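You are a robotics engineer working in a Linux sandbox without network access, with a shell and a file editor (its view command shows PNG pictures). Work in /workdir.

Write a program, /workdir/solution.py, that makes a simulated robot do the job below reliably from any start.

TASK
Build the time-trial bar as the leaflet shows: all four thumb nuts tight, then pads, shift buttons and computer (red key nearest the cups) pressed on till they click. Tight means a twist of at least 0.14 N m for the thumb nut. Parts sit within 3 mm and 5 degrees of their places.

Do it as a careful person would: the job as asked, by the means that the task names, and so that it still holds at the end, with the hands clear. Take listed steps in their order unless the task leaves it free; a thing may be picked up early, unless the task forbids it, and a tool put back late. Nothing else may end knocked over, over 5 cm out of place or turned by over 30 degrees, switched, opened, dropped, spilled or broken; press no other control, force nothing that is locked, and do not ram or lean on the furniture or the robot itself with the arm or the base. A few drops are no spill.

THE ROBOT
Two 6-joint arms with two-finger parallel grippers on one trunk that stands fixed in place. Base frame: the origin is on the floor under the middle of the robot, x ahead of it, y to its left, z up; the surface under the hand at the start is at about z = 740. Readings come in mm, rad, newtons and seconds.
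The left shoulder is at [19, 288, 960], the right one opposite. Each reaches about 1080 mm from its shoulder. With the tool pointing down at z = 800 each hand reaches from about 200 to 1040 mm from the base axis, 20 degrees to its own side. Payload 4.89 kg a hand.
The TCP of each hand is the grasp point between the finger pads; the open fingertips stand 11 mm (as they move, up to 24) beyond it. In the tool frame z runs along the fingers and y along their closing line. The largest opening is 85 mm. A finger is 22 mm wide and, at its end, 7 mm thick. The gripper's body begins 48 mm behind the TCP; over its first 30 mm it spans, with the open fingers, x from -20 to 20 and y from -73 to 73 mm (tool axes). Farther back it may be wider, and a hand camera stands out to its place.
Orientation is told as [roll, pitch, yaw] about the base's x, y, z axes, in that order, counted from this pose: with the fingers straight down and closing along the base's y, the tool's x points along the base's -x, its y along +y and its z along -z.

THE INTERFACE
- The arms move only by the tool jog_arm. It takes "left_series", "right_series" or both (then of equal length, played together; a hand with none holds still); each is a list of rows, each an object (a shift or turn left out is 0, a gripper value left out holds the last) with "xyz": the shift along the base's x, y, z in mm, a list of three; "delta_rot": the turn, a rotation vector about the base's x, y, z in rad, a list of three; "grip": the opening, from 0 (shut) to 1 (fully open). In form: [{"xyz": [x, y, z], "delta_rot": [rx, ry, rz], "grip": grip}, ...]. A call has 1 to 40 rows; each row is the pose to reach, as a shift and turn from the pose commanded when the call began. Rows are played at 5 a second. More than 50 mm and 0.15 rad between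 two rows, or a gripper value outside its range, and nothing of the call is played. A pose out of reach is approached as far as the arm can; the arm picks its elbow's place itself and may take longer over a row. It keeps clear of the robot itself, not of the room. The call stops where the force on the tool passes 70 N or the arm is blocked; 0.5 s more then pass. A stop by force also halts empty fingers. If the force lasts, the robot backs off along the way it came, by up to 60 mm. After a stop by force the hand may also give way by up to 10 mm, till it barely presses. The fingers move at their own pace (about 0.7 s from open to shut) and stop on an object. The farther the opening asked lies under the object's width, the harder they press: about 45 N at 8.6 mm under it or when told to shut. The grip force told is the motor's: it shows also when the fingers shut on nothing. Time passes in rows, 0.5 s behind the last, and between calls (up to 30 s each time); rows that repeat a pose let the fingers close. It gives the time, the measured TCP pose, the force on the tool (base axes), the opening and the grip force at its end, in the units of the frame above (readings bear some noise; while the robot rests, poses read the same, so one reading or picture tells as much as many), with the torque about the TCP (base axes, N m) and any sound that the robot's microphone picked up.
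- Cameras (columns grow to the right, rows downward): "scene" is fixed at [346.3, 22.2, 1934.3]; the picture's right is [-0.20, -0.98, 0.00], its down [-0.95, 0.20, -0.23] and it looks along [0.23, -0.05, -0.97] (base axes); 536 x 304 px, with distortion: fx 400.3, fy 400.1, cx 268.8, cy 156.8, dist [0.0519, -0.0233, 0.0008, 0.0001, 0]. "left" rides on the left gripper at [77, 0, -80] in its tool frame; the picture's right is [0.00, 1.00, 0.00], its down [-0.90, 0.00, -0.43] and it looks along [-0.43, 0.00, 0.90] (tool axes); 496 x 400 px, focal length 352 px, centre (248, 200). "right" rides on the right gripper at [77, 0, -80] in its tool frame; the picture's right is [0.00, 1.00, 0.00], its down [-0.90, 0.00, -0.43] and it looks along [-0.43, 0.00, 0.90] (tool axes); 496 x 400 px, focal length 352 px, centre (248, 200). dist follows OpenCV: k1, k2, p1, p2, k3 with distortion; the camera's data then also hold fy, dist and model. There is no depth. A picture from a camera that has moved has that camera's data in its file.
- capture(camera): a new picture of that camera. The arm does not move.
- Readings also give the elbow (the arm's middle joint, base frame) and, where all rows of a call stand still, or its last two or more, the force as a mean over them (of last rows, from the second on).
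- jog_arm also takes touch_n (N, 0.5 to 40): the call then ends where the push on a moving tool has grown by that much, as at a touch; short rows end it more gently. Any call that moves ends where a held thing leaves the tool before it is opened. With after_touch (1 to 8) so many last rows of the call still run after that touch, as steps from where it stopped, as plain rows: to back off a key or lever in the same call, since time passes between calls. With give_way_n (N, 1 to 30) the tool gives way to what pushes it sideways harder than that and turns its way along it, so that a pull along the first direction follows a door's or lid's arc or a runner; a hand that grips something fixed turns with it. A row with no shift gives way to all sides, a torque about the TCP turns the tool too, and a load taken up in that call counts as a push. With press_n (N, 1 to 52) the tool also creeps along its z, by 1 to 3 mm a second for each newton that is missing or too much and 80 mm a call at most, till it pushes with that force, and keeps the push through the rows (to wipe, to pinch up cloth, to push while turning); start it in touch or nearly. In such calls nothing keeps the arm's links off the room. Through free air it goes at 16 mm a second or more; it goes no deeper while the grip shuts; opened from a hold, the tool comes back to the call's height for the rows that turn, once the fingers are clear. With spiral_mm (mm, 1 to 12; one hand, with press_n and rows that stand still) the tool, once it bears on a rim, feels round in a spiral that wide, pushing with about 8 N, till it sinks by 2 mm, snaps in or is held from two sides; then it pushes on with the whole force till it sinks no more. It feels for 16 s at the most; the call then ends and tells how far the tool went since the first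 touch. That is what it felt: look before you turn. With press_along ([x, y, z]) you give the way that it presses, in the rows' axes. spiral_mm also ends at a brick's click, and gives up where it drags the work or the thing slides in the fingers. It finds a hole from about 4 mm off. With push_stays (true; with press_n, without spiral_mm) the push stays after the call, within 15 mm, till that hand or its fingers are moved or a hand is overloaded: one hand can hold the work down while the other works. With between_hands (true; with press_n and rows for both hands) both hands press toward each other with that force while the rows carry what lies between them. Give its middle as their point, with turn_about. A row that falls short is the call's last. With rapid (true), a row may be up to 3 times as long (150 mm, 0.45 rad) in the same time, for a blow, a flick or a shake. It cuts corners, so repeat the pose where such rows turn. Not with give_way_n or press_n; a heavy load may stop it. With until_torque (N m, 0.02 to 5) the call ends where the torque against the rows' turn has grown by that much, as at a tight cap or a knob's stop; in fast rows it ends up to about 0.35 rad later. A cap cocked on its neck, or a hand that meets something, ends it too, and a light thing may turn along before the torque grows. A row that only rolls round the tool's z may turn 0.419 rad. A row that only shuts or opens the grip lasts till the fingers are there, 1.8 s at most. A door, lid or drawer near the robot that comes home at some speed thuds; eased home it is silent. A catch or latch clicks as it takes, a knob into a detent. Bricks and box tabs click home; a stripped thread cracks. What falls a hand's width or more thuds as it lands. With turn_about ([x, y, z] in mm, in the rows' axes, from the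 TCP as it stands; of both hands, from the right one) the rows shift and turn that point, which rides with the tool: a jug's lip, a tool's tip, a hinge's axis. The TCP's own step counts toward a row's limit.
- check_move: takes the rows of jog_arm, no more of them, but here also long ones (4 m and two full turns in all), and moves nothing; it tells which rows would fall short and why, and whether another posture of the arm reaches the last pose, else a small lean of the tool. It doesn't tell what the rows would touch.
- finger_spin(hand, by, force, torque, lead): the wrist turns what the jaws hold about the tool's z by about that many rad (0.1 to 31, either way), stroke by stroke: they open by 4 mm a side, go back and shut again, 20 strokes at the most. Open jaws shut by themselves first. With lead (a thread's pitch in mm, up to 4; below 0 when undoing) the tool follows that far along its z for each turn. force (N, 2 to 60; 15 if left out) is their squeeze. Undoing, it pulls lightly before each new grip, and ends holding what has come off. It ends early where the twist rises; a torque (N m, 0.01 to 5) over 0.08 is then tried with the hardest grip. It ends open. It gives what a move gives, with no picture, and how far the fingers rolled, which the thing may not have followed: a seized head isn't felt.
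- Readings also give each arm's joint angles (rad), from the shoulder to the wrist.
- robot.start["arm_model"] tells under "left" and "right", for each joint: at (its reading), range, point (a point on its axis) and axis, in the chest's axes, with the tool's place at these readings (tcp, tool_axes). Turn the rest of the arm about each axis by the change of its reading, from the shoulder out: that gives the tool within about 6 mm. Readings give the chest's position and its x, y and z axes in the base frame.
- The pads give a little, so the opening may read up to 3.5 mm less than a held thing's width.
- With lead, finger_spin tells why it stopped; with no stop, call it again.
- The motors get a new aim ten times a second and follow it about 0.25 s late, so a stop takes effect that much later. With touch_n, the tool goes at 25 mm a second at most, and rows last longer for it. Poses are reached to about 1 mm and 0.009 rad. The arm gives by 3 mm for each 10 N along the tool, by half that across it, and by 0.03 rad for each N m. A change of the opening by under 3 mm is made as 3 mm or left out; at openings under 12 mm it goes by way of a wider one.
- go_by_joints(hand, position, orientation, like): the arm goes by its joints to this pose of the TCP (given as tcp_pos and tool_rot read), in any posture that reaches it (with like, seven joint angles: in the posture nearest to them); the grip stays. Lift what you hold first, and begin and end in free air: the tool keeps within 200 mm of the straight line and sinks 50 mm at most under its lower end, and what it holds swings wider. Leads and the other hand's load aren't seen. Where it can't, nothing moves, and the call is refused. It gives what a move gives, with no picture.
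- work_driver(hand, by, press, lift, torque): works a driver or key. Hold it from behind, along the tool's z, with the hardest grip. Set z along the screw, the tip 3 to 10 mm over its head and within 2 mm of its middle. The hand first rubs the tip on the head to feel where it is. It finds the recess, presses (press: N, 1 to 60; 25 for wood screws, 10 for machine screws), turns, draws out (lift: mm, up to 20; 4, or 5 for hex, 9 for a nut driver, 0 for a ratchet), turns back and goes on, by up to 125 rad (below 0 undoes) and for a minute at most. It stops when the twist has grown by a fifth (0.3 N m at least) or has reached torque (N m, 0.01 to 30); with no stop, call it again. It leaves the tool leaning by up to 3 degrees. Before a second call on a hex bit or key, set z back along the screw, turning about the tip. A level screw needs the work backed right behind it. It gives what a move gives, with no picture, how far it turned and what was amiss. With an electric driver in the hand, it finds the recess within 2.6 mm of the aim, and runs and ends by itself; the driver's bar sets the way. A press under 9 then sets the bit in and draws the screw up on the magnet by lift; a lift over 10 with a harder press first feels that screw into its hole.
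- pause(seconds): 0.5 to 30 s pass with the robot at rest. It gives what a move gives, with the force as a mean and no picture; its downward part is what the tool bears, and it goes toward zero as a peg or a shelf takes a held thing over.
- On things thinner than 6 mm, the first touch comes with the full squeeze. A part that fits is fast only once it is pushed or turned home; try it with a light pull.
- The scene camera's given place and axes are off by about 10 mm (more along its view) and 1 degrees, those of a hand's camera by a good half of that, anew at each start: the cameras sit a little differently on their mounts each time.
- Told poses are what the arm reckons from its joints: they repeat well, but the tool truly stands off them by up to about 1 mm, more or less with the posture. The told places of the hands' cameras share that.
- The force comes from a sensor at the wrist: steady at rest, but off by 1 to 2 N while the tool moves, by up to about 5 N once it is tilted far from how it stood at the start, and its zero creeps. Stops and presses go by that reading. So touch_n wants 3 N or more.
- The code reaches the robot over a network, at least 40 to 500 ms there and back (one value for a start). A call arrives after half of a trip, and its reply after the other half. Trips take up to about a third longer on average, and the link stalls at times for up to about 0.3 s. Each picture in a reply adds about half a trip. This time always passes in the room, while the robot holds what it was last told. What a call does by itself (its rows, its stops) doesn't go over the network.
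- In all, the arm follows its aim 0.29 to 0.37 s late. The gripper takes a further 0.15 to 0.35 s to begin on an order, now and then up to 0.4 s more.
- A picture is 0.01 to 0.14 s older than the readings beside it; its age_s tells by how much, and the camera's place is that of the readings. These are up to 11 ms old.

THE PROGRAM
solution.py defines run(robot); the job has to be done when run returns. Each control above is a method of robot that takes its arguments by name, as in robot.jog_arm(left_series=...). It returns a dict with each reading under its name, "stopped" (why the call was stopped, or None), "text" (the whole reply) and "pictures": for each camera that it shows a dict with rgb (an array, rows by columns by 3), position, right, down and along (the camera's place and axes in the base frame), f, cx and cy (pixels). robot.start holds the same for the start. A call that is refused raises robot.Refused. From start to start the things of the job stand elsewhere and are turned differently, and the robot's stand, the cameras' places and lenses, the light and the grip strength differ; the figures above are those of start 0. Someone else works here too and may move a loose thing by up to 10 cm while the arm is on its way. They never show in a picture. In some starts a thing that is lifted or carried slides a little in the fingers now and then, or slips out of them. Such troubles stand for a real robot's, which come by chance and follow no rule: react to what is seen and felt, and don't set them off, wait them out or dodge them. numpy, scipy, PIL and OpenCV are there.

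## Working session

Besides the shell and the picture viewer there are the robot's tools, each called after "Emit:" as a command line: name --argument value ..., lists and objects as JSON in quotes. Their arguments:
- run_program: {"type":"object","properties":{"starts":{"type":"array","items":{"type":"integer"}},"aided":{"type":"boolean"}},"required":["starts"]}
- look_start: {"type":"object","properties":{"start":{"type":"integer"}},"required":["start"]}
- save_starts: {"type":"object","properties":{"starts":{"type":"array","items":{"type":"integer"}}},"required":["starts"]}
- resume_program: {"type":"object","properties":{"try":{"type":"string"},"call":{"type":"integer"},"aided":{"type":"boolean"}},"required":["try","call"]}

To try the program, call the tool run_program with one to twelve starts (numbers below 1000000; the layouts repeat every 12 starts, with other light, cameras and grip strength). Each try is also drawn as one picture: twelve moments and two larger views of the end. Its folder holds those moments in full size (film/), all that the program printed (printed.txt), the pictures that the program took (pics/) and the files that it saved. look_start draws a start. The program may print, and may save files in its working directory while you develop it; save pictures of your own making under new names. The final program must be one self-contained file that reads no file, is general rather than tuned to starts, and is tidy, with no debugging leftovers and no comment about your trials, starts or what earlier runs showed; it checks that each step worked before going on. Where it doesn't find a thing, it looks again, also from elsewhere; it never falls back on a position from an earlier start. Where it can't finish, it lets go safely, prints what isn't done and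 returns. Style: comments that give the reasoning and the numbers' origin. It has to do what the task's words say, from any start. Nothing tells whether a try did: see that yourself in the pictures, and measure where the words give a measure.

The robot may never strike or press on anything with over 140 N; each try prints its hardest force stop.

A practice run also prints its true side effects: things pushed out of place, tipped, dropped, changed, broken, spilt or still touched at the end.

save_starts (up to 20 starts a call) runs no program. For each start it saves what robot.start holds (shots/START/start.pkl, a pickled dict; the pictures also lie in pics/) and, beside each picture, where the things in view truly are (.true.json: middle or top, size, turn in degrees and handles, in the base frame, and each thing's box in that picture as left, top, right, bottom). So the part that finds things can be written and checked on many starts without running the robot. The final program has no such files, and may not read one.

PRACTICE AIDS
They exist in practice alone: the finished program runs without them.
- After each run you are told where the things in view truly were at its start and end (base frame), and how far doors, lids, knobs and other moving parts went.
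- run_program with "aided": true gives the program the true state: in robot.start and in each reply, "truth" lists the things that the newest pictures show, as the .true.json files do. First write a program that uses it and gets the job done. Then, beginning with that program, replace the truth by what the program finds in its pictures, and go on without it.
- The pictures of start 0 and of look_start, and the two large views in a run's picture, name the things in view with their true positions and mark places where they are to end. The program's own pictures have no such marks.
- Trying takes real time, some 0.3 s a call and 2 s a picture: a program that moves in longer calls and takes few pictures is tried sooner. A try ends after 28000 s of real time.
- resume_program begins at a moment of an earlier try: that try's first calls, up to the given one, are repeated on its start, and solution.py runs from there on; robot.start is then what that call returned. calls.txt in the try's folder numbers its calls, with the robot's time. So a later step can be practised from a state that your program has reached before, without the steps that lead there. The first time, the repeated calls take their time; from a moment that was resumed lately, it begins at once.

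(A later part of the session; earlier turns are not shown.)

```bash
cd /workdir && cat src/e_find.py src/f_plan.py
```

```text
# ---------------------------------------------------------------------------------------------
# Finding: pictures are laid onto level planes, where a shape's outline is slid over them
# ---------------------------------------------------------------------------------------------

CELL, LEVEL, DIRECTIONS = 2.5, 5.0, 8       # mm across, mm in height, bins of edge direction


def pattern(shape, colour, rest=np.eye(4)):
    """Rows (x, y, z, direction) along the shape's outline and marks from above, and points of its colour."""
    corners = apply(rest, shape.corners)
    eye = apply(inv(rest), np.r_[corners[:, :2].mean(0), 5000])
    index, is_outline = shape.edges_seen(eye)
    tangents = shape.tangents[index] @ rest[:3, :3].T
    keep = (is_outline | shape.is_mark[index]) & (abs(tangents[:, 2]) < 0.9)
    edges = np.c_[apply(rest, shape.points[index]), np.arctan2(tangents[:, 1], tangents[:, 0])][keep]
    chance = shape.lengths[index][keep]
    some = np.random.default_rng(0).choice(len(edges), min(60, len(edges)), replace=False, p=chance / chance.sum())
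    return edges[some], {colour: apply(rest, shape.painted[:20])}


def leaflet_corner(side):
    """The pattern of one lower corner of a leaflet, which is seldom in view as a whole."""
    along, y = np.arange(0.0, 160, 10), side * LEAFLET_WIDTH / 2
    bottom = [(0, y - side * t, 0, np.pi / 2) for t in along]
    upright = [(0.57 * z, y, z, 0) for z in along // 40 * 20]
    # The bare table beside it tells the corner from the printed frames.
    return np.array(bottom + upright), {"white": np.array([(0.57 * z, y - side * (t + 10), z) for z in (10, 40) for t in along]),
                                        "bare": grid((10, 30), y + side * np.array([15, 30]), (0,))}


class TableMap:
    """What several views show together of a rectangle of the table and of the space above it."""

    def __init__(self, views, known, low, high):
        self.low = np.array(low, float)
        self.size = tuple(np.ceil((np.array(high) - low) / CELL).astype(int))
        self.views = [(view, view.clear_of(known)) for view in views]
        self.cache = {}

    def layers(self, height):
        """For each view: a function that lays an image onto this level, where it is seen, and how far off."""
        cells = np.array([[0, CELL, self.low[0]], [CELL, 0, self.low[1]], [0, 0, TABLE_Z + height], [0, 0, 1]])
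        rows, columns = (i.astype(np.float32) for i in np.ogrid[:self.size[0], :self.size[1]])
        for view, clear in self.views:
            to_camera = (inv(view.camera) @ cells)[:3]
            lens = np.array([[view.focal, 0, view.centre[0]], [0, view.focal, view.centre[1]], [0, 0, 1]])
            lay = functools.partial(cv2.warpPerspective, M=lens @ to_camera, dsize=self.size[::-1],
                                    flags=cv2.INTER_LINEAR | cv2.WARP_INVERSE_MAP)
            a, b, c = to_camera[2].astype(np.float32)
            depth = a * columns + b * rows + c
            seen = lay(clear.astype(np.float32)) * (depth > 20)
            if seen.any():
                yield view, lay, seen, depth

    def mean(self, height, feature, channels=()):
        """A feature's mean over the views; near ones count more, as they show more."""
        total, weights = np.zeros(channels + self.size, np.float32), np.full(self.size, 0.02, np.float32)
        for view, lay, seen, depth in self.layers(height):
            weight = seen / np.maximum(depth / 300, 1) ** 3
            total += weight * feature(view, lay)
            weights += weight
        return total / weights

    def edges(self, height):
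        """For each direction, how clearly the views agree on an edge that runs that way."""
        def doubled_angle(view, lay):
            image = lay(np.log(view.tone + 0.15))
            dx, dy = (cv2.Sobel(image, -1, *order, scale=1 / 8) for order in ((0, 1), (1, 0)))
            add = np.ones((1, 3), np.float32)
            a, b = cv2.transform(dy * dy - dx * dx, add), cv2.transform(-2 * dx * dy, add)
            return np.array([a, b]) / (np.hypot(a, b) + 0.003)    # half weight at 3 % a cell: above soft shadows
        if height not in self.cache:
            a, b = self.mean(height, doubled_angle, (2,))
            angles = 2 * np.pi * np.arange(DIRECTIONS, dtype=np.float32) / DIRECTIONS
            self.cache[height] = [to_bytes(cv2.GaussianBlur(np.maximum(a * np.cos(t) + b * np.sin(t), 0), (0, 0), 0.6))
                                  for t in angles]
        return self.cache[height]

    def tints(self, height, colour):
        if (height, colour) not in self.cache:
            self.cache[height, colour] = to_bytes(self.mean(height, lambda view, lay: lay(view.tint(colour))))
        return self.cache[height, colour]

    def along(self, images, points, yaw):
        """The mean over these points, each in its own image, for every place of the origin."""
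        total = np.zeros(self.size, np.uint16)
        for image, shift in zip(images, (apply(flat(0, 0, 0, yaw), points[:, :3])[:, :2] / CELL).round().astype(int)):
            if np.all(abs(shift) < self.size):
                target = tuple(slice(max(0, -s), n - max(0, s)) for s, n in zip(shift, self.size))
                total[target] += image[tuple(slice(max(0, s), n - max(0, -s)) for s, n in zip(shift, self.size))]
        return total / np.float32(255 * len(points))

    def search(self, edges, patches, yaws, count):
        """The poses on the table at which outline and colour suit a pattern best, with their scores."""
        step = LEVEL if np.ptp(edges[:, 2]) < 100 else 4 * LEVEL
        # Both long sides have to show: one alone could be any straight edge.
        sides = np.array_split(edges[edges[:, 1].argsort()], 2)
        best, best_yaw = np.zeros(self.size, np.float32), np.zeros(self.size)
        for yaw in yaws:
            score = np.ones(self.size, np.float32)
            for colour, points in patches.items():
                score *= self.along([self.tints(2 * step * round(z / step / 2), colour) for z in points[:, 2]], points, yaw)
            for side in sides:
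                fields = [self.edges(step * round(z / step))[round((direction + yaw) / np.pi * DIRECTIONS) % DIRECTIONS]
                          for z, direction in side[:, 2:]]
                score *= np.sqrt(self.along(fields, side, yaw))
            best_yaw[score > best] = yaw
            np.maximum(best, score, out=best)
        peaks = np.argwhere((best == cv2.dilate(best, np.ones((9, 9)))) & (best > 0.08))
        peaks = sorted(map(tuple, peaks), key=lambda cell: -best[cell])[:count]
        return [(float(best[cell]), flat(*(self.low + CELL * np.array(cell)), TABLE_Z, best_yaw[cell])) for cell in peaks]

    def long_line(self, axis, span, search):
        """Where, within search, an edge of the table lies that crosses this axis; None if none shows.

        Looks along the stretch of the other axis given by span, and allows for a skew of 2 degrees.
        """
        field = np.moveaxis(self.edges(0)[0 if axis else DIRECTIONS // 2], axis, 0) / 255
        seen = np.moveaxis(self.mean(0, lambda view, lay: 1) > 0.5, axis, 0)
        places, others = (self.low[i] + CELL * np.arange(self.size[i]) for i in (axis, 1 - axis))
        columns = np.flatnonzero((others > span[0]) & (others < span[1]))
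        best = np.zeros(len(places))
        for skew in np.radians(np.arange(-2, 2.1, 0.5)):
            rows = np.arange(len(places))[:, None] + np.round(skew * (columns - columns.mean())).astype(int)
            rows = np.clip(rows, 0, len(places) - 1)
            best = np.maximum(best, field[rows, columns].sum(1) / np.maximum(seen[rows, columns].sum(1), 500 / CELL))
        best *= (places > min(search)) & (places < max(search))
        # A wall's foot has a second edge just behind, that of its shadow; take the nearer one.
        strong = places[best > max(0.36, 0.7 * best.max())]
        return strong[abs(strong - search[0]).argmin()] if len(strong) else None

    def clutter(self, low, high):
        """Solids round whatever stands between these corners and is not known.

        A place is taken if it is in view and next to no view shows bare table behind it.
        """
        heights = np.arange(2, 300, 10)
        cells = self.low + CELL * np.moveaxis(np.indices(self.size), 0, 2)[::2, ::2]
        taken = np.zeros((*cells.shape[:2], len(heights)), bool)
        for k, height in enumerate(heights):
            views, bare = np.zeros((2, *self.size), np.float32)
            for view, lay, seen, _ in self.layers(height):
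                views += seen
                bare += seen * lay(view.tint("bare"))
            taken[..., k] = ((views > (0.5 if k else 1.5)) & (bare < 0.15 * views))[::2, ::2]
        # Thin shreds are shadows and the like, and what is there stands on the table.
        taken[..., 0] &= np.all((cells > low) & (cells < high), axis=2)
        taken = ndimage.binary_opening(taken & taken[..., :1], np.ones((3, 3, 1)))
        labels = ndimage.label(taken)[0]
        index = np.argwhere(taken & np.isin(labels, labels[..., 0]))
        points = np.c_[cells[index[:, 0], index[:, 1]], TABLE_Z + heights[index[:, 2]] + 5]
        # One hull for each thing and each 60 mm square, so that none swallows a part beside it.
        group = np.unique(np.c_[labels[tuple(index.T)], index[:, :2] // 12], axis=0, return_inverse=True)[1].ravel()
        spread = grid((-1, 1), (-1, 1), (-10, 0))
        return [(points[group == g, None] + spread).reshape(-1, 3) for g in np.unique(group)]


def best_views(views, shape, where, others, count):
    worth = [v.share(shape, where, others) / norm(v.camera[:3, 3] - where[:3, 3]) for v in views]
    return [views[i] for i in np.argsort(worth)[::-1][:count] if worth[i] > 0]


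def colour_share(views, shape, where, colour, others):
    """How well the pixels that the shape would cover have its colour."""
    tints = []
    for view in views:
        points = apply(where, shape.painted)
        pixels = view.project(points[view.shows(points, others, 2.0)])
        if len(pixels):
            tints += view.sample(view.tint(colour), pixels[None])[0].tolist()
    return np.sum(tints) / max(len(tints), 5)


def examine(shape, colour, guess, views, others, freedom=ON_TABLE, reaches=(8, 5, 3, 2)):
    """Fits a shape near the guess. Returns how credible it is there, from 0 to 1, and its pose."""
    views = best_views(views, shape, guess, others, 4)
    where, matches = fit(shape, guess, views, others, freedom, reaches, about=pose(turn=guess[:3, :3].T))
    return support(matches) * min(1.0, colour_share(views, shape, where, colour, others) / 0.7), where


# ---------------------------------------------------------------------------------------------
# Planning: where the hand, what it holds and the arm's links keep clear of everything
# ---------------------------------------------------------------------------------------------

LINK_RADIUS = 70.0      # the wrist's housings stand out about that far from the joints
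CLEAR_OF_TRUNK = 250.0  # the least x of the TCP
NEAR, WIDE = 4.0, 15.0  # room to keep in slow straight moves, and in fast ones
OVERHEAD = TABLE_Z + 240        # with the TCP at this height the hand clears all that is built
TALLEST = 88.0          # of the loose parts
LEVERS = np.array([700, 700, 500, 260, 260, 100])   # about how many mm the hand moves for a rad of each joint


@functools.cache
def hand_skin(gap):
    solids = finger_solids(gap)
    return np.r_[Body(solids[:2] + solids[3:5]).skin(4), Body(solids[2::3]).skin(7), Body(BODY_SOLIDS).skin(11)]


class Load:
    """Points on the hand at one opening and on the part that it holds, in the tool frame."""

    def __init__(self, gap, kind=None, held=None):
        self.gap, self.holds = gap, kind is not None
        self.points = hand_skin(round(gap))
        # The hand's body is modelled more coarsely than the fingers, so it gets more room.
        self.slack = 4 * ramp(-self.points[:, 2], 10, 100)
        if kind:
            self.points = np.r_[self.points, apply(held, kind.skin)]
            self.slack = np.r_[self.slack, np.zeros(len(kind.skin))]

    def over_table(self, tool):
        return (apply(tool, self.points)[:, 2] - self.slack).min() - TABLE_Z


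class Obstacles:
    """Bodies with their poses."""

    def __init__(self, things):
        self.things = things
        bounds = np.array([apply(where, body.bounds) for body, where in things]).reshape(-1, 8, 3)
        self.low, self.high = bounds.min(1), bounds.max(1)

    def distance(self, points, up_to, slack=0.0):
        """The least distance from the points to the things, less each point's slack; up_to at most."""
        slack = np.broadcast_to(slack, len(points))
        least, reach, columns = up_to, up_to + slack.max(), points.T.copy()
        close = np.all((self.low < columns.max(1) + reach) & (self.high > columns.min(1) - reach), axis=1)
        for k in np.flatnonzero(close):
            near, (body, where) = within(columns, self.low[k] - reach, self.high[k] + reach), self.things[k]
            if len(near):
                least = min(least, (body.distance(apply(inv(where), points[near]), reach) - slack[near]).min())
        return least


def swing(a, b, turn):
    """Rows from a to b that go round the vertical by this angle, which may be the long way."""
    back = flat(0, 0, 0, -turn) @ b
    n = int(max(gap_between(a, b)[0] / (0.8 * ROW_MM), (abs(turn) + gap_between(a, back)[1]) / ROW_RAD)) + 1
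    return [pose(blend(a, b, s)[:3, 3], (flat(0, 0, 0, s * turn) @ blend(a, back, s))[:3, :3])
            for s in np.arange(1, n + 1) / n]


class Space(Obstacles):
    """The room that one arm has among some things."""

    def __init__(self, arm, things):
        super().__init__(things)
        self.arm = arm

    def plus(self, shape, where):
        return Space(self.arm, self.things + [(shape, where)])

    def room(self, tools, load):
        points = np.vstack([apply(tool, load.points) for tool in tools])
        return self.distance(points, WIDE + 1, np.tile(load.slack, len(tools)))

    def slack(self, joints):
        """How far the links keep clear, in mm, or the joints within their limits, in 0.01 rad."""
        tool, (_, _, elbow, wrist, knuckle, _), _ = self.arm.forward(joints)
        links = np.r_[np.linspace(elbow, wrist, 7), [knuckle]]
        return min(links[:, 2].min() - TABLE_Z - LINK_RADIUS, self.distance(links, WIDE, LINK_RADIUS),
                   tool[0, 3] - CLEAR_OF_TRUNK, 100 * ((self.arm.limits - joints[:, None]) * (-1, 1)).min())

    def ease(self, tool, load):
        return min(self.room([tool], load), load.over_table(tool))

    def posture(self, tools, near=None):
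        """The joint angles at the last of these poses, or None if the arm can't pass through them all."""
        for tool in tools:
            near = self.arm.solve(tool, near)
            if near is None or self.slack(near) < 0:
                return None
        return near

    def clear(self, start, end, load, need):
        """Whether the load keeps this much room on the straight way between two poses."""
        way = steps(start, end, 9, 0.05)
        return all(self.distance(apply(tool, load.points), need + 1, load.slack) >= need for tool in way)

    def rise(self, tool, load, height):
        """The pose at this height that the hand can rise to, or None.

        At the edge of its reach the arm has to straighten the fingers or draw in as it rises.
        """
        if height <= tool[2, 3]:
            return tool
        top = at_height(tool, height)
        inward = 0.5 * (height - tool[2, 3]) * unit((self.arm.pivots[0] - tool[:3, 3]) * [1, 1, 0])
        for end in (top, upright(top), shifted(top, inward)):
            way = steps(tool, end, 80, 0.3)
            if self.posture([tool, *way]) is not None:
                need = min(NEAR, self.room([tool], load) - 0.5)
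                return end if self.clear(tool, end, load, need) and min(map(load.over_table, way)) > 0 else None
        return None

    def way_out(self, tool, load, moves):
        """The first of these moves (each a list of shifts) after which the hand can rise freely.

        Returns its waypoints, or None. Where the hand starts tight, it only must not get tighter.
        """
        need = min(NEAR, self.room([tool], load) - 0.5)
        for shifts in moves:
            path = [tool] + [shifted(tool, by) for by in np.cumsum(shifts, axis=0)]
            if (all(self.clear(a, b, load, need) for a, b in zip(path, path[1:])) and self.room(path[-1:], load) > NEAR
                    and self.posture(path) is not None and self.rise(path[-1], load, OVERHEAD) is not None):
                return path[1:]
        return None

    def wind_out(self, tool, load):
        """Waypoints that work a part out from under the bar by shifts and turns, from a random tree; or None."""
        need, random = min(NEAR + 1, self.room([tool], load) - 0.5), np.random.default_rng(0)

        def free_rows(a, b):
            return list(itertools.takewhile(lambda row: self.room([row], load) >= need, steps(a, b, 7, 0.03)))

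        def free(a, b):
            return len(free_rows(a, b)) == len(steps(a, b, 7, 0.03))

        tree = [[shifted(tool, (0, 0, 5))]]
        for _ in range(500):
            way = tree[random.integers(len(tree) // 2, len(tree))]
            x, y, z, yaw = random.normal(size=4) * (60, 60, 10, 0.6) * random.integers(2, size=4)
            rows = free_rows(way[-1], pose(way[-1][:3, 3] + (x, y, abs(z)), (flat(0, 0, 0, yaw) @ way[-1])[:3, :3]))
            if len(rows) > 1 and self.posture(rows[-1:], self.arm.solve(tool)) is not None:
                tree.append(way + rows[-1:])
                up = self.way_out(rows[-1], load, [[(0, 0, 30)]])
                if up:
                    return straightened(tree[-1], free) + up
        return None

    def routes(self, goal, load):
        """Ways from the arm's pose to the goal, as rows: first those that go up, across and down."""
        arm, start = self.arm, self.arm.aim
        there = self.posture([goal])
        if there is None or self.ease(goal, load) < NEAR / 2:
            return
        if close(start, goal, 12, 0.1):
            yield [goal]
        # The wrist can't roll all the way round, so the joints tell which way to turn.
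        by_joints = ((there - arm.joints) * arm.axes[:, 2])[[0, 5]].sum()
        # A loose part may have been moved unseen, so long ways rather go over the top of them all.
        floors = (TALLEST + WIDE, WIDE) if norm((goal - start)[:2, 3]) > 50 else (WIDE,)
        heights = [min(start[2, 3], goal[2, 3]), *np.arange(OVERHEAD - 180, OVERHEAD + 270, 30)]
        for floor, height in itertools.product(floors, heights):
            if min(load.over_table(at_height(end, max(height, end[2, 3]))) for end in (start, goal)) < floor:
                continue
            a, b = (self.rise(end, load, height) for end in (start, goal))
            if a is None or b is None:
                continue
            across = swing(a, b, by_joints + wrap(yaw_of(b) - yaw_of(a) - by_joints))
            if (min(map(load.over_table, [a, *across])) > WIDE and self.room([a, *across], load) > WIDE
                    and self.posture(across[::-3][::-1], arm.joints) is not None):
                # The arm lags by 0.3 s and would cut the corners, so they are held for a moment.
                up = steps(start, a, ROW_MM, ROW_RAD) + [a] if a is not start else []
                down = [b, b] + steps(b, goal, ROW_MM, ROW_RAD) if b is not goal else []
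                yield up + across + down
        here = arm.solve(start, arm.joints)
        corners = self.detour(arm.joints if here is None else here, there, load)
        note("  detour", corners and len(corners))
        if corners:
            yield arm.rows_through([arm.forward(joints)[0] for a, b in zip(corners, corners[1:])
                                    for joints in [a, *between(a, b, 30), b]], 20)

    def detour(self, start, goal, load):
        """The postures at the corners of a free way, from two random trees that grow together; or None."""
        def margins(joints):
            tool = self.arm.forward(joints)[0]
            # The links' radius holds some room already. The last margin is WIDE where the fingers lean by 45 degrees.
            return np.array([self.room([tool], load), load.over_table(tool), self.slack(joints) + WIDE / 2,
                             WIDE - 100 * (tool[2, 2] + 0.7)])

        def free(joints):
            # From an end that is tight, the way only has to widen slowly.
            need = np.min([least + 0.04 * norm(LEVERS * (joints - end)) for end, least in ends], axis=0)
            return np.all(margins(joints) >= np.minimum(need, WIDE))

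        def grow(tree, aim):
            branch = tree[norm(LEVERS * (np.array([each[-1] for each in tree]) - aim)).argmin()]
            reached = list(itertools.takewhile(free, between(branch[-1], aim)))
            if reached:
                tree.append(branch + reached[-1:])
            return bool(reached)

        ends = [(end, margins(end) - 0.5) for end in (start, goal)]
        trees, random = ([[start]], [[goal]]), self.arm.random
        for turn in range(1500):
            own, other = trees[turn % 2], trees[1 - turn % 2]
            aim = own[random.integers(len(own))][-1] + random.normal(size=6) * random.choice((10, 40, 120)) / LEVERS
            if grow(own, aim) and grow(other, own[-1][-1]) and np.allclose(own[-1][-1], other[-1][-1]):
                return straightened(trees[0][-1] + trees[1][-1][-2::-1], lambda a, b: all(map(free, between(a, b))))
        return None


def straightened(way, free):
    """The way without the corners that can be cut."""
    corners = way[:1]
    while len(way) > 1:
        way = next((way[k:] for k in range(len(way) - 1, 1, -1) if free(way[0], way[k])), way[1:])
        corners.append(way[0])
    return corners


def between(a, b, mm=10):
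    """Postures from just after a to b, about so far apart at the hand."""
    return np.linspace(a, b, int(norm(LEVERS * (b - a)) / mm) + 2)[1:]


def upright(tool):
    """The pose with the fingers turned straight down by the shortest way."""
    lean = np.arccos(np.clip(-tool[2, 2], -1, 1)) * unit(np.cross(tool[:3, 2], (0, 0, -1)))
    return pose(tool[:3, 3], Rotation.from_rotvec(lean).as_matrix() @ tool[:3, :3])


def backwards(tool):
    """Moves that draw the hand back along its fingers."""
    return [[-length * tool[:3, 2]] for length in (70, 110, 160, 40, 25)]


def lifts(tool):
    """Moves that take a part off the table: up, back, or just off the table and out sideways."""
    sideways = [[(0, 0, 5), (length * np.cos(a), length * np.sin(a), 0), (0, 0, 30)]
                for length in (15, 30, 50, 80, 120) for a in np.radians(range(0, 360, 30))]
    return [[(0, 0, 35)], *backwards(tool), *sideways]


def grasps(kind, where):
    """Tool poses that pinch a part which lies so, each with its hold and its pitch about the closing line."""
    for hold in kind.holds:
        centre, axis = apply(where, hold.centre), where[:3, :3] @ hold.axis
        if abs(axis[2]) > 0.4:
            continue
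        for y, pitch in itertools.product((axis, -axis), np.radians((0, 12, -12, 24, -24, 36, -36, 48, -48, 58, -58))):
            z = Rotation.from_rotvec(pitch * y).apply(unit(y[2] * y - [0, 0, 1]))
            x = np.cross(y, z)
            # A leaning finger is lowest at one corner; the pinch moves there, 7 of its 11 mm off the middle.
            tip = centre + hold.bite * z + 7 * np.clip(x[2] / 0.6, -1, 1) * x
            tip[2] = max(tip[2], TABLE_Z + 1.5 + 11 * abs(x[2]) + 16 * abs(y[2]))
            yield pose(tip - tip_reach(hold.width) * z, np.c_[x, y, z]), hold, abs(pitch)


def viewpoints(target, distance):
    """Tool poses from which the camera has the target this far ahead, just under the fingertips."""
    in_tool = apply(CAMERA_MOUNT, distance * unit((0, 0.1, 1)))
    for pitch, yaw in itertools.product(np.radians((0, -20, 25)), np.radians(range(0, 360, 45))):
        axes = Rotation.from_euler("yz", (-pitch, yaw)).as_matrix() @ DOWN
        yield pose(target - axes @ in_tool, axes)
```

```bash
cd /workdir && cat src/g_scene.py src/h_look.py
```

```text
# ---------------------------------------------------------------------------------------------
# The scene: what is known of the room and of where each part is
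# ---------------------------------------------------------------------------------------------

REACH_LOW, REACH_HIGH = (180.0, -950.0), (1280.0, 950.0)    # nothing beyond can meet a hand


def overlaps(shape, where, things):
    return Obstacles(things).distance(apply(where, shape.inside), 1.0) < 0


class Part:
    def __init__(self, kind):
        self.kind = kind
        self.pose = None        # where it lies loose; None while it is held, mounted or missing
        self.seat = None        # its place on the stand, once it is mounted
        self.last = None        # where it was last known to be, till it has been looked for there
        self.fell = False       # whether it has been dropped, so that it may lie on any side
        self.held = False

    @property
    def middle(self):
        return apply(self.pose, self.kind.shape.bounds.mean(0))

    def lose(self, near):
        self.pose, self.held, self.last = None, False, np.r_[near[:2], TABLE_Z]


class Scene:
    def __init__(self, arms):
        self.arms = arms
        self.parts = [Part(kind) for kind in KINDS for _ in kind.seats]
        self.leaflets, self.walls, self.clutter = [], [], []
        self.parked = {}        # each arm's body at its resting place
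        self.decoys = []        # kinds and places at which a close look showed something else
        self.low, self.high = np.array(REACH_LOW), np.array(REACH_HIGH)     # the table's corners

    def loose(self, kind=None):
        return [p for p in self.parts if p.pose is not None and kind in (None, p.kind)]

    def missing(self, kind=None):
        return [p for p in self.parts if p.pose is None and p.seat is None and not p.held and kind in (None, p.kind)]

    def built(self, arm, but=None):
        if arm.stand is None:
            return []
        return [(STAND, arm.stand)] + [(p.kind.shape, arm.stand @ p.seat) for p in self.parts if p.seat is not None and p is not but]

    def shapes(self, arm, but=None):
        """All things of known shape, which may hide others in a picture."""
        return self.built(arm, but) + self.leaflets + [(p.kind.shape, p.pose) for p in self.loose() if p is not but]

    def fixed(self, arm):
        return self.clutter + self.walls + [body for other, body in self.parked.items() if other is not arm]

    def space(self, arm, but=None):
        return Space(arm, self.shapes(arm, but) + self.fixed(arm))

    def space_with(self, arm, filled):
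        """The space as it would be with these seats filled and no loose parts about."""
        built = [(kind.shape, arm.stand @ seat) for kind, seat in filled]
        return Space(arm, [(STAND, arm.stand)] + built + self.leaflets + self.fixed(arm))

    def space_ahead(self, arm, part):
        """The space as it will be when it is this part's turn."""
        step = KINDS.index(part.kind)
        built = self.space_with(arm, [(kind, seat) for kind in KINDS[:step + 1] for seat in kind.seats])
        return Space(arm, built.things + [(p.kind.shape, p.pose) for p in self.loose() if p is not part])

    def find_stand(self, views):
        table = TableMap(views, [], (300, -400), (1000, 400))
        found = table.search(*pattern(STAND, "black"), np.radians(np.arange(-45, 46, 3)), 1)
        return found[0][1] if found and found[0][0] > 0.2 else None

    def find_leaflets(self, views):
        arm = self.arms[0]
        known = self.built(arm)
        table = TableMap(views, known, (arm.stand[0, 3] + 100, -1200), (REACH_HIGH[0], 1200))
        found = []
        for side in (1, -1):
            for score, guess in table.search(*leaflet_corner(side), np.radians(np.arange(-15, 16, 1.5)), 2):
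                belief, where = examine(LEAFLET, "white", guess, views, known, reaches=(12, 8, 4, 2))
                found.append((score * belief, where))
        self.leaflets = []
        for merit, where in sorted(found, key=lambda entry: -entry[0]):
            if merit > 0.11 and not overlaps(LEAFLET, where, self.shapes(arm)):
                self.leaflets.append((LEAFLET, where))

    def find_edges(self, views):
        """The table's edges. Nothing is known of the room beyond, so a wall is assumed on each but the front one."""
        arm = self.arms[0]
        table = TableMap(views, self.shapes(arm), REACH_LOW, REACH_HIGH)
        self.walls = []
        for axis, corner, sign in ((0, self.low, -1), (0, self.high, 1), (1, self.low, -1), (1, self.high, 1)):
            span = (self.low[0], self.high[0]) if axis else arm.stand[1, 3] + np.array([-600, 600])
            edge = table.long_line(axis, span, arm.stand[axis, 3] + sign * np.array([280, 1500]))
            if edge is not None:
                corner[axis] = edge
                if (axis, sign) != (0, -1):
                    extent = [(-2000, 2000), (-2000, 2000), (0, 2500)]
                    extent[axis] = (edge, edge + sign * 1000)
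                    self.walls.append((Body([box(*extent)]), np.eye(4)))

    def find_clutter(self, views):
        table = TableMap(views, self.shapes(self.arms[0]), self.low, self.high)
        self.clutter = [(Body([solid]), np.eye(4)) for solid in table.clutter(self.low + 25, self.high - 25)]

    def find_parts(self, views, least, low=REACH_LOW, high=REACH_HIGH, only=None):
        """Looks for the missing parts, or for only one, between two corners. Returns the finds with their merits."""
        arm = views[-1].arm
        known = self.shapes(arm)
        table = TableMap(views, known, np.maximum(low, self.low - 30), np.minimum(high, self.high + 30))
        wanted, guesses, found = [only] if only else self.missing(), [], {}
        for kind in KINDS:
            parts = [part for part in wanted if part.kind is kind]
            for rest in [np.eye(4)] * bool(parts) + kind.tumbles * any(part.fell for part in parts):
                # Steps of yaw that move the far end by 5 mm.
                symmetry = kind.symmetry if abs(rest[2, 2]) > 0.9 else 1
                yaws = np.arange(0, 2 * np.pi / symmetry, min(0.13, 5 / kind.radius)) if symmetry < ROUND else [0]
                for score, guess in table.search(*pattern(kind.shape, kind.colour, rest), yaws, len(parts) + 5):
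                    belief, where = examine(kind.shape, kind.colour, guess @ rest, views, known)
                    if belief > 0.5 and not any(k is kind and norm(at - where[:3, 3]) < 10 for k, at in self.decoys):
                        guesses.append((score * belief, kind, where))
        for merit, kind, where in sorted(guesses, key=lambda entry: -entry[0]):
            parts = [part for part in wanted if part.kind is kind and part.pose is None]
            if merit > least and parts and not overlaps(kind.shape, where, self.shapes(arm)):
                part = min(parts, key=lambda p: np.inf if p.last is None else norm(p.last - where[:3, 3]))
                part.pose, found[part] = where, merit
                note("  found", kind.name, merit, where)
        return found


# ---------------------------------------------------------------------------------------------
# Looking round
# ---------------------------------------------------------------------------------------------

SURVEY_Z = 1080.0       # over everything on the table, and low enough to make out a thumb nut
# x, y to the arm's own side, yaw towards that side in degrees. Till the walls are known, the
# forearm has to stay within the shoulder's width, which it does up to y = 280.
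INNER_LOOKS = [(380, 200, 0), (430, 260, 90), (760, 260, 90), (640, 150, 0), (760, 260, -90), (740, 120, -160),
               (480, 270, -90)]
OUTER_LOOKS = [(740, 0), (600, 90), (420, 0)]
# Places in the stand's frame and yaws: turning the hand tells the camera's offset from the stand's.
STAND_LOOKS = [((-60, 0, 320), 0), ((50, 0, 220), 90), ((50, 0, 220), 0), ((50, 0, 220), -90)]
SURE = 0.4              # the merit above which a find needs no second look


def tool_down(at, yaw=0.0):
    return flat(*at, np.radians(yaw)) @ pose(turn=DOWN)


class Lookout:
    """Moves the arms about, one at a time, and keeps the scene up to date."""

    def __init__(self, robot):
        self.arms = [Arm(robot, "left"), Arm(robot, "right")]
        self.scene = Scene(self.arms)
        self.busy = None        # the arm that is away from its resting place

    def go(self, arm, goal, load=None, room=2 * NEAR):
        """Takes the hand, open or as the load has it, to a pose with this much room. Returns False if it can't."""
        if self.busy not in (None, arm):
            self.park(self.busy)
        space, load = self.scene.space(arm), load or Load(FULL_GAP)
        if space.ease(goal, load) < room:
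            return False
        # The fingers move at an end of the way that has room for it.
        when = "never" if load.holds or abs(load.gap - arm.gap) < 1.5 else "first" if space.ease(arm.aim, load) > WIDE else "last"
        rows = next(filter(arm.reaches, space.routes(goal, Load(arm.gap) if when == "last" else load)), None)
        if rows is None:
            return False
        self.busy = arm
        if when == "first":
            arm.grip(load.gap)
        arm.travel(rows)
        if when == "last":
            arm.grip(load.gap)
        return True

    def park(self, arm):
        for x, y in grid((300, 420), (450, 380, 280) if self.scene.walls else (280,)):
            if self.go(arm, tool_down((x, arm.side * y, 1200)), Load(arm.gap)):
                self.scene.parked[arm], self.busy = arm.body(), None
                return
        raise Trouble(f"the {arm.name} arm finds no way to its resting place")

    def arms_for(self, place):
        """Both arms, the one on that side of the stand first."""
        return self.arms[::1 if place[1] > self.arms[0].stand[1, 3] else -1]

    def look_from(self, arm, tool):
        """The view from this pose in a list, which is empty if the hand doesn't get there."""
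        try:
            return [arm.look()] if self.go(arm, tool) else []
        except Trouble as trouble:
            print(f"Leaving out a view: {trouble}.")
            return []

    def inner_views(self, lower=0):
        return [view for arm in self.arms for x, y, yaw in INNER_LOOKS
                for view in self.look_from(arm, tool_down((x, arm.side * y, SURVEY_Z - lower), arm.side * yaw))]

    def outer_views(self):
        views = []
        for arm in self.arms[::-1]:
            # The forearm stands out by 200 mm. With no wall seen on its side, the hand goes no
            # farther than the inner views have shown the table to be open.
            edge = (self.scene.high if arm.side > 0 else -self.scene.low)[1]
            for x, yaw in OUTER_LOOKS:
                views += self.look_from(arm, tool_down((x, arm.side * min(edge - 205, 560), SURVEY_Z), arm.side * yaw))
        return views

    def survey(self):
        scene = self.scene
        for arm in self.arms:
            self.park(arm)
        views = self.inner_views()
        stand = scene.find_stand(views)
        if stand is None:
            views += self.inner_views(lower=50)
            stand = scene.find_stand(views)
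        if stand is None:
            raise Trouble("the stand is not to be seen")
        for arm in self.arms:
            arm.stand = stand
        for arm in self.arms[::-1]:
            for at, yaw in STAND_LOOKS:
                views += self.look_from(arm, tool_down(apply(stand, at), yaw))
            arm.stand, matches = fit(STAND, stand, [view for view in views if view.arm is arm],
                                     freedom=(30, 30, 1, 0.002, 0.002, 0.3),
                                     reaches=(20, 14, 10, 6, 4, 3, 2, 1.5, 1.5), calibrate=True)
            note("stand", arm.name, arm.stand, arm.camera_error, support(matches))
            if support(matches) < 0.5:
                raise Trouble(f"the {arm.name} camera can't be matched to the stand")
        # The arms tell the same place up to 4 mm apart, which would blur what they see together.
        middle = np.mean([arm.stand for arm in self.arms], axis=0)
        for arm in self.arms:
            arm.realign((middle - arm.stand)[:3, 3] * [1, 1, 0])
        scene.find_leaflets(views)
        scene.find_edges(views)
        views += self.outer_views()
        scene.find_leaflets(views)
        note("room", scene.low - stand[:2, 3], scene.high - stand[:2, 3], len(scene.leaflets))
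        # Parts that are found no longer confuse the search for those that they hide.
        scene.find_parts(views, SURE)
        for _ in range(3):
            doubtful = scene.find_parts(views, 0.15) if scene.missing() else {}
            scene.find_clutter(views)
            if all([self.confirm(part, views) for part in doubtful]):
                break

    def look_at(self, arms, shape, where, but, distance, unlike=(), first=None):
        """A new view of a shape, from where most of it shows and from another side than before."""
        target = apply(where, shape.bounds.mean(0))
        for arm in arms:
            others = self.scene.shapes(arm, but)

            def worth(tool):
                repeats = sum(gap_between(tool, view.tool)[1] < 1.2 for view in unlike)
                return (min(Sight(arm, tool, FULL_GAP).share(shape, where, others), 0.7) - 0.3 * repeats
                        + 0.25 * (tool is first) - 0.03 * gap_between(arm.aim if first is None else first, tool)[1])
            tools = [*viewpoints(target, distance), *viewpoints(target, distance + 70)]
            for tool in sorted(tools if first is None else [first] + tools, key=worth, reverse=True):
                if self.go(arm, tool):
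                    return [arm.look()]
        return []

    def confirm(self, part, views):
        """Takes a close look at a doubtful find, and drops it if it is something else."""
        close = []
        for _ in range(2):
            close += self.look_at(self.arms_for(part.middle), part.kind.shape, part.pose, part, 210, close)
            if close:
                belief, where = examine(part.kind.shape, part.kind.colour, part.pose, close, self.scene.shapes(close[-1].arm, part))
                note("  confirm", part.kind.name, belief, where)
                if belief > 0.55:
                    part.pose = where
                    break
        else:
            self.scene.decoys.append((part.kind, part.pose[:3, 3]))
            part.pose = None
        views += close
        return part.pose is not None

    def inspect(self, arm, part, first=None):
        """Looks at a part just before it is taken. Returns whether it still lies where it was known."""
        scene, kind, before, middle = self.scene, part.kind, part.pose, part.middle
        arms, views = self.arms[::arm.side], []
        for _ in range(2):
            views += self.look_at(arms, kind.shape, before, part, 220, views, None if views else first)
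            if not views:
                raise Trouble(f"there is no way to look at the {kind.name}")
            belief, where = examine(kind.shape, kind.colour, before, views, scene.shapes(arm, part))
            note("  inspect", kind.name, belief, inv(before) @ where)
            keep(views[-1], [(kind.shape, where)], "inspect")
            if belief < 0.85:
                # Someone may have moved it by up to 100 mm, and half its outline may still match.
                part.lose(middle)
                scene.find_parts(views, 0.2, middle[:2] - 130 - kind.radius, middle[:2] + 130 + kind.radius, part)
                if part.pose is not None:
                    rival = examine(kind.shape, kind.colour, part.pose, views, scene.shapes(arm, part))
                    if rival[0] > max(belief + 0.08, 0.6):
                        belief, where = rival
                        note("  MOVED", kind.name, belief, inv(before) @ where)
            if belief > (0.7 if len(views) == 1 else 0.5):
                part.pose = where
                return norm(part.middle - middle) < 8 and abs(tilt_of(where) - tilt_of(before)) < 0.1
            part.pose = before
        part.lose(middle)
        return False

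    def hunt(self, part):
        """Looks for a missing part: round where it was last, then all over the table."""
        scene, views = self.scene, []

        def find(*corners):
            if views:
                for found, merit in scene.find_parts(views, 0.15, *corners).items():
                    if merit > SURE or self.confirm(found, views):
                        # Till now it may have been kept clear of as something unknown.
                        scene.clutter = [each for each in scene.clutter if not overlaps(found.kind.shape, found.pose, [each])]
            return part.pose is not None

        if part.last is not None:
            for _ in range(2):
                for _ in range(2):
                    views += self.look_at(self.arms_for(part.last), part.kind.shape, pose(part.last), None, 340, views)
                if find(part.last[:2] - 300, part.last[:2] + 300):
                    return
            part.last = None
        views += self.inner_views() + self.outer_views()
        if find():
            return
        # What lies under the bar shows only from low down.
        stand = self.arms[0].stand
        for y in (-110, 110):
            place, low = apply(stand, (0, y, 0)), []
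            for _ in range(3):
                low += self.look_at(self.arms_for(place), part.kind.shape, pose(place), None, 240, low)
            views += low
        if not find(stand[:2, 3] - 300, stand[:2, 3] + 300):
            # What was taken for something else gets another chance in the next search.
            scene.decoys = []
```

```bash
cd /workdir && sed -n 1,300p src/i_build.py
```

```text
# ---------------------------------------------------------------------------------------------
# Building
# ---------------------------------------------------------------------------------------------

TOUCH = 6.0             # N; the force reading wanders by 2 N while the tool moves
TIGHT = 0.22            # N m; half as much again as the 0.14 asked, for the sensor's error
PITCH = 1.0             # mm; the M6 thread
RUN_DOWN = 25.0         # rad; a nut has 5.5 mm or 35 rad to go, so one that stops sooner than this is jammed
BACK_OFF = 65.0         # mm that the hand draws back from a part that it has let go
EASY_REACH = 820.0      # up to this x a hand can turn and lean every way
ATTEMPTS = 15           # for one seat, with the fetching out of other parts that comes first


@dataclasses.dataclass
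class Grasp:
    arm: Arm
    hold: Hold
    held: np.ndarray        # the part's pose in the tool frame
    opening: float
    way_in: list            # waypoints from the grasp outwards, for the empty hand
    way_out: list           # the same for the hand with the part
    room: float


def release_gap(hold):
    """Openings under 12 mm are made by way of a wider one, which may not have room."""
    return max(hold.width + 6, 14)


def plan_grasp(space, kind, where, tool, hold, winding, least=2.0):
    """The grasp with the tool at this pose, or None if hand or part would not keep clear."""
    held, with_part = inv(tool) @ where, space.plus(kind.shape, where)
    for opening in (hold.width + 14, release_gap(hold) + 1):
        hand = Load(opening)
        room = min(with_part.room([tool], hand) + 0.5, space.room([tool], hand), space.room([tool], Load(hold.width)))
        if room > least and hand.over_table(tool) > least - 1.5 and space.posture([tool]) is not None:
            way_in, load = with_part.way_out(tool, hand, backwards(tool)), Load(hold.width, kind, held)
            way_out = way_in and (space.way_out(tool, load, lifts(tool)) or winding and space.wind_out(tool, load))
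            if way_out:
                return Grasp(space.arm, hold, held, opening, way_in, way_out, room)
    return None


def best_grasp(spaces, kind, where, sequel=None, seating=False, winding=False):
    """The plainest grasp, or None. sequel(arm, hold, held) gives the cost of what follows; None rules it out."""
    options = [(3 * (rank + space.arm.balks_near(tool)) + 4 * pitch + 0.3 * abs(wrap(yaw_of(tool) - np.pi)) + (not hold.seats),
                space, tool, hold)
               for rank, space in enumerate(spaces) for tool, hold, pitch in grasps(kind, where)
               if not seating or hold.seats and pitch <= kind.lean]
    best, least = None, np.inf
    for cost, space, tool, hold in sorted(options, key=lambda option: option[0]):
        if cost >= least:
            break
        grasp = plan_grasp(space, kind, where, tool, hold, winding)
        further = None if grasp is None else sequel(space.arm, hold, grasp.held) if sequel else 0
        if further is not None:
            if winding or not sequel:
                return grasp
            cost += further + 0.4 * max(0, 8 - grasp.room) + 0.5 * (len(grasp.way_out) > 1)
            if cost < least:
                best, least = grasp, cost
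    return best


def plan_drag(spaces, kind, where):
    """How the shut fingertips, set on its top, can slide a part to where there is room to pinch it.

    Returns the arm, its poses outside and just over the part, the shift and the way out; or None.
    """
    column = apply(where, kind.shape.bounds.mean(0)) + np.outer(np.arange(100, -100, -0.5), (0, 0, 1))
    top = column[np.argmax(kind.shape.distance(apply(inv(where), column), 1.0) < 0)]
    hand, points, tools = Load(0), apply(where, kind.skin), []
    for pitch, yaw in np.radians(grid((0, 20, -20, 35, -35, 45, -45, 52, -52, 60), range(0, 360, 10))):
        axes = Rotation.from_euler("yz", (-pitch, yaw)).as_matrix() @ DOWN
        tool = pose(top - axes @ (11 * np.sign(pitch), 0, tip_reach(0)), axes)
        if spaces[0].room([tool], hand) > 3 and hand.over_table(tool) > 2:
            tools += [(space, tool) for space in spaces if space.posture([tool]) is not None]
    tools.sort(key=lambda option: option[0].arm.balks_near(option[1]))
    need = min(2.0, spaces[0].distance(points, 3) - 0.5)
    # The shortest way, and rather towards the robot.
    for length, angle in itertools.product((25, 45, 70, 110), np.radians(sorted(range(-150, 181, 30), key=abs))):
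        by = -length * np.array([np.cos(angle), np.sin(angle), 0])
        if not tools or any(spaces[0].distance(points + s * by, 3) < need for s in np.linspace(0, 1, 12)):
            continue
        # The part may lag behind the fingers, so two thirds of the way have to do as well.
        if not all(best_grasp(spaces, kind, shifted(where, s * by)) for s in (0.67, 1)):
            continue
        for space, tool in tools:
            over = shifted(tool, (0, 0, 3))
            way_in = (space.clear(tool, shifted(tool, by), hand, 3) and space.plus(kind.shape, where).room([over], hand) > 1
                      and space.way_out(over, hand, backwards(tool)))
            way_out = way_in and space.way_out(shifted(over, by), hand, [[(0, 0, 25)], *backwards(tool)])
            if way_out:
                return space.arm, way_in[-1], over, by, (way_out[-1] - shifted(over, by))[:3, 3]
    return None


class Builder(Lookout):
    def __init__(self, robot):
        super().__init__(robot)
        self.carried = None     # the part in the hand and its grasp
        self.taken = None       # that part's pose in the tool frame as it was picked up

    # ---- Choosing ----

    def seat_turn(self, arm, kind, seat, hold, held):
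        """The turn of the seat at which the hand fits best, with its cost; None if there is none."""
        space = self.scene.space_with(arm, [(k, s) for k in KINDS[:KINDS.index(kind) + 1] for s in k.seats if s is not seat])
        options = []
        for turned in kind.alike(seat):
            tool = arm.stand @ turned @ inv(held)
            # With the camera on the robot's side the studs and the holes show best.
            options.append((abs(wrap(yaw_of(tool) - np.pi)), turned, tool))
        for cost, turned, tool in sorted(options, key=lambda option: option[0]):
            over = shifted(tool, (0, 0, kind.hover - seat[2, 3]))
            # The fingers fit between pad and cup with 1 mm to spare, so no room is asked for.
            if (space.posture([over, tool, tool @ pose((0, 0, -BACK_OFF))]) is not None
                    and space.room([tool], Load(release_gap(hold))) > -1):
                return cost, turned
        return None

    def seating_grasp(self, kind, seat, spaces, where):
        def sequel(arm, hold, held):
            turn = self.seat_turn(arm, kind, seat, hold, held)
            return 2 * turn[0] if turn else None
        return best_grasp(spaces, kind, where, sequel, seating=True) if tilt_of(where) < 0.1 else None

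    def spaces(self, part):
        return [self.scene.space(arm, part) for arm in self.arms_for(part.middle)]

    def shut_in(self, part, also=()):
        """Whether the bar, as built and with these seats filled too, leaves no way to pinch the part."""
        filled = [(p.kind, p.seat) for p in self.scene.parts if p.seat is not None] + list(also)
        return best_grasp([self.scene.space_with(arm, filled) for arm in self.arms_for(part.middle)], part.kind, part.pose) is None

    def spots(self, part, near):
        """Some upright poses on free table from which the part will be easy to take, the nearest first."""
        scene, kind, arm = self.scene, part.kind, self.arms[0]
        space = scene.space(arm, part)
        low, high = scene.low + 60, np.minimum(scene.high - 60, (EASY_REACH, np.inf))
        places = grid(*(np.arange(a, b, 30) for a, b in zip(low, high)))
        # The ground round the bar is kept free, as the hand needs it.
        offset = abs(apply(inv(arm.stand), level(places, TABLE_Z))[:, :2] - (50, 0))
        places = places[np.any(offset > (170, 260), axis=1) & (offset[:, 1] < 450)]
        seat = next(s for s in kind.seats if not any(p.seat is s for p in scene.parts))
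        found, tried = [], 0
        for x, y in places[norm(places - near[:2]).argsort()]:
            for yaw in np.arange(0, 2 * np.pi / kind.symmetry, np.pi / 4):
                where = flat(x, y, TABLE_Z, yaw) @ pose((-kind.shape.bounds[:, 0].mean(), 0, 0))
                points = apply(where, kind.skin)
                if np.all(points[:, :2] > low - 20) and space.distance(points, 31) > 30:
                    tried += 1
                    spaces = [scene.space_ahead(each, part) for each in self.arms_for(where[:3, 3])]
                    if self.seating_grasp(kind, seat, spaces, where):
                        found.append(where)
            if len(found) >= ROUND / kind.symmetry + 2 or tried > 100:
                break
        return found

    def spot_for(self, arm, part, spots, hold, held):
        """The tool pose that sets the part down on the first spot where the hand fits, or None."""
        space, hand = self.scene.space(arm, part), Load(release_gap(hold) + 4)
        for spot in spots:
            tools = [where @ inv(held) for where in part.kind.alike(spot)]
            for tool in sorted(tools, key=lambda tool: gap_between(arm.aim, tool)[1]):
                # Fingers that have turned a fallen part over may touch down first; it then drops that little.
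                if (hand.over_table(tool) > (-7 if part.fell else 0) and tool[2, 2] < -0.45
                        and space.room([tool], hand) > 8 and space.posture([tool]) is not None
                        and space.way_out(tool, Load(hold.width, part.kind, held), [[(0, 0, 50)]])
                        and space.way_out(tool, hand, backwards(tool)[:1])):
                    return tool
        return None

    # ---- Taking and setting down ----

    def load(self):
        part, grasp = self.carried
        return Load(grasp.hold.width, part.kind, grasp.held)

    def check_hold(self):
        part, grasp = self.carried
        if not grasp.hold.fits(grasp.arm.gap):
            raise Trouble(f"the {part.kind.name} is not in the fingers as it should be")

    def reach_in(self, arm, outside, tool, opening):
        """Takes the hand to a pose in free air, then slowly on. Returns the force read in free air."""
        if not self.go(arm, outside, Load(opening), NEAR / 2):
            raise Trouble(f"there is no way for the {arm.name} hand")
        # The arm doesn't act on the last mm of a move, so it settles from a little way off.
        arm.travel([outside @ pose((3, 3, 0), (0, 0, 0.03))] + [outside] * 3)
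        if not arm.reaches([tool]):
            raise Trouble(f"the {arm.name} hand can't reach in")
        free = arm.read("force")
        if arm.play(arm.rows_through([tool], 5), touch_n=TOUCH):
            arm.relax(free)
            if gap_between(tool, arm.tool)[0] > 2.5:
                arm.travel(arm.rows_through([outside], 8))
                # One of the parts round about may have been moved.
                for part in self.scene.loose():
                    if norm(part.middle - tool[:3, 3]) < 170 + part.kind.radius:
                        self.inspect(arm, part)
                raise Trouble(f"the {arm.name} hand met something on its way in")
        return free

    def take(self, part, grasp):
        """Picks the part up. Returns False, with nothing touched, if a close look calls for a new plan."""
        arm, kind = grasp.arm, part.kind
        arm.balks.append(part.pose @ inv(grasp.held))       # till the fingers have shut on the part
        if not self.inspect(arm, part, grasp.way_in[-1]):
            return False
        tool = part.pose @ inv(grasp.held)
        grasp = plan_grasp(self.scene.space(arm, part), kind, part.pose, tool, grasp.hold, winding=True, least=1.2)
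        if grasp is None:
            return False
        note("  take", kind.name, arm.name, grasp.hold, "tilt", np.degrees(np.pi - tilt_of(tool)), "room", grasp.room, len(grasp.way_out))
        free = self.reach_in(arm, grasp.way_in[-1], tool, grasp.opening)
        arm.grip(0)
        note("  gripped", arm.gap, arm.read("grip_force"), arm.read("force") - free, inv(tool) @ arm.tool)
        if not grasp.hold.fits(arm.gap):
            arm.grip(grasp.opening)
            arm.travel(arm.rows_through(grasp.way_in, 8))
            raise Trouble(f"the fingers didn't shut on the {kind.name}")
        arm.balks.pop()
        # The fingers centre the part; along them it stays where it lay.
        offset = (inv(tool) @ arm.tool)[:3, 3] * [1, 0, 1]
        self.taken = grasp.held = shifted(grasp.held, -offset)
        self.carried, part.held = (part, grasp), True
        part.fell, part.pose = tilt_of(part.pose) > 0.1, None
        # Corners are held for a moment, or the lagging arm would cut them.
        way = [shifted(corner, arm.aim[:3, 3] - tool[:3, 3]) for corner in grasp.way_out for _ in range(3)]
        arm.travel(arm.rows_through(way[:-2], 8))
        self.check_hold()
        return True

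    def carry(self, goal):
        part, grasp = self.carried
        if not self.go(grasp.arm, goal, self.load(), NEAR / 2):
            raise Trouble(f"there is no way to carry the {part.kind.name}")
        self.check_hold()

    def measure_hold(self):
        """Looks how the part sits in the fingers, where it may have slid. Returns the view."""
        part, grasp = self.carried
        view, kind = grasp.arm.look(), part.kind
        pinch = pose(apply(self.taken, grasp.hold.centre))

        def match(slide, freedom, about, reach):
            where, matches = fit(kind.shape, view.tool @ pinch @ slide @ inv(pinch) @ self.taken, [view],
                                 freedom=freedom, reaches=(reach, 0.6 * reach, 3, 2, 2), about=about)
            return support(matches), inv(view.tool) @ where

        # One picture hardly tells the distance of a small part, but the table has fixed its height.
        firm, grasp.held = match(np.eye(4), (1.5, 1.5, 0.15, 0.01, 0.01, 0.02), pose(grasp.hold.centre), 6)
        note("  held", firm, inv(self.taken) @ grasp.held)
        # Given more freedom, any shape matches a little better; only a clear gain tells of a slide.
        bar, best = firm + (0.15 if gap_between(self.taken, grasp.held)[0] < 2 else -0.05), 0.0
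        if bar > 0.95:
            return view
        # The pads leave a part free only in their own plane.
        for x, z, pitch in grid((0, -8, 8), (0, 5, 10), (0, -0.15, 0.15, -0.35, 0.35)):
            belief, held = match(pose((x, 0, z), (0, pitch, 0)), (10, 1, 10, 0.01, 0.3, 0.015), inv(self.taken) @ pinch, 10)
            if belief > max(best, bar):
                best, grasp.held = belief, held
            if best > 0.8:
                break
        if best:
            note("  SLID", best, inv(pinch) @ grasp.held @ inv(self.taken) @ pinch)
            keep(view, [(kind.shape, view.tool @ grasp.held)], "slid")
        if max(best, firm) < 0.5:
            grasp.held = self.taken
            raise Trouble(f"the {kind.name} can't be made out in the fingers")
        slide, self.taken = gap_between(self.taken, grasp.held)[0], grasp.held
        if kind.symmetry == ROUND and slide > 2:
            raise Trouble(f"the {kind.name} has slid in the fingers")
        return view

    def let_go(self, free):
        """Opens the fingers just enough and draws them back. Returns the part and its pose."""
        part, grasp = self.carried
        arm = grasp.arm
        arm.relax(free)
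        where = arm.tool @ grasp.held
        arm.grip(max(arm.gap, release_gap(grasp.hold)))
        self.carried, part.held = None, False
        return part, where

    def draw_back(self, arm):
        arm.travel(arm.rows_through([arm.aim @ pose((0, 0, -25))], 8) + [arm.aim @ pose((0, 0, -BACK_OFF))])

    def set_down(self, spots):
        part, grasp = self.carried
        arm = grasp.arm
        tool = self.spot_for(arm, part, spots, grasp.hold, grasp.held)
        if tool is None:
            raise Trouble(f"there is no free spot for the {part.kind.name}")
        self.carry(shifted(tool, (0, 0, 50)))
        free = arm.read("force")
        arm.play([shifted(tool, (0, 0, z)) for z in (*range(45, 9, -5), *np.arange(8, -15, -1.5))], touch_n=4)
```

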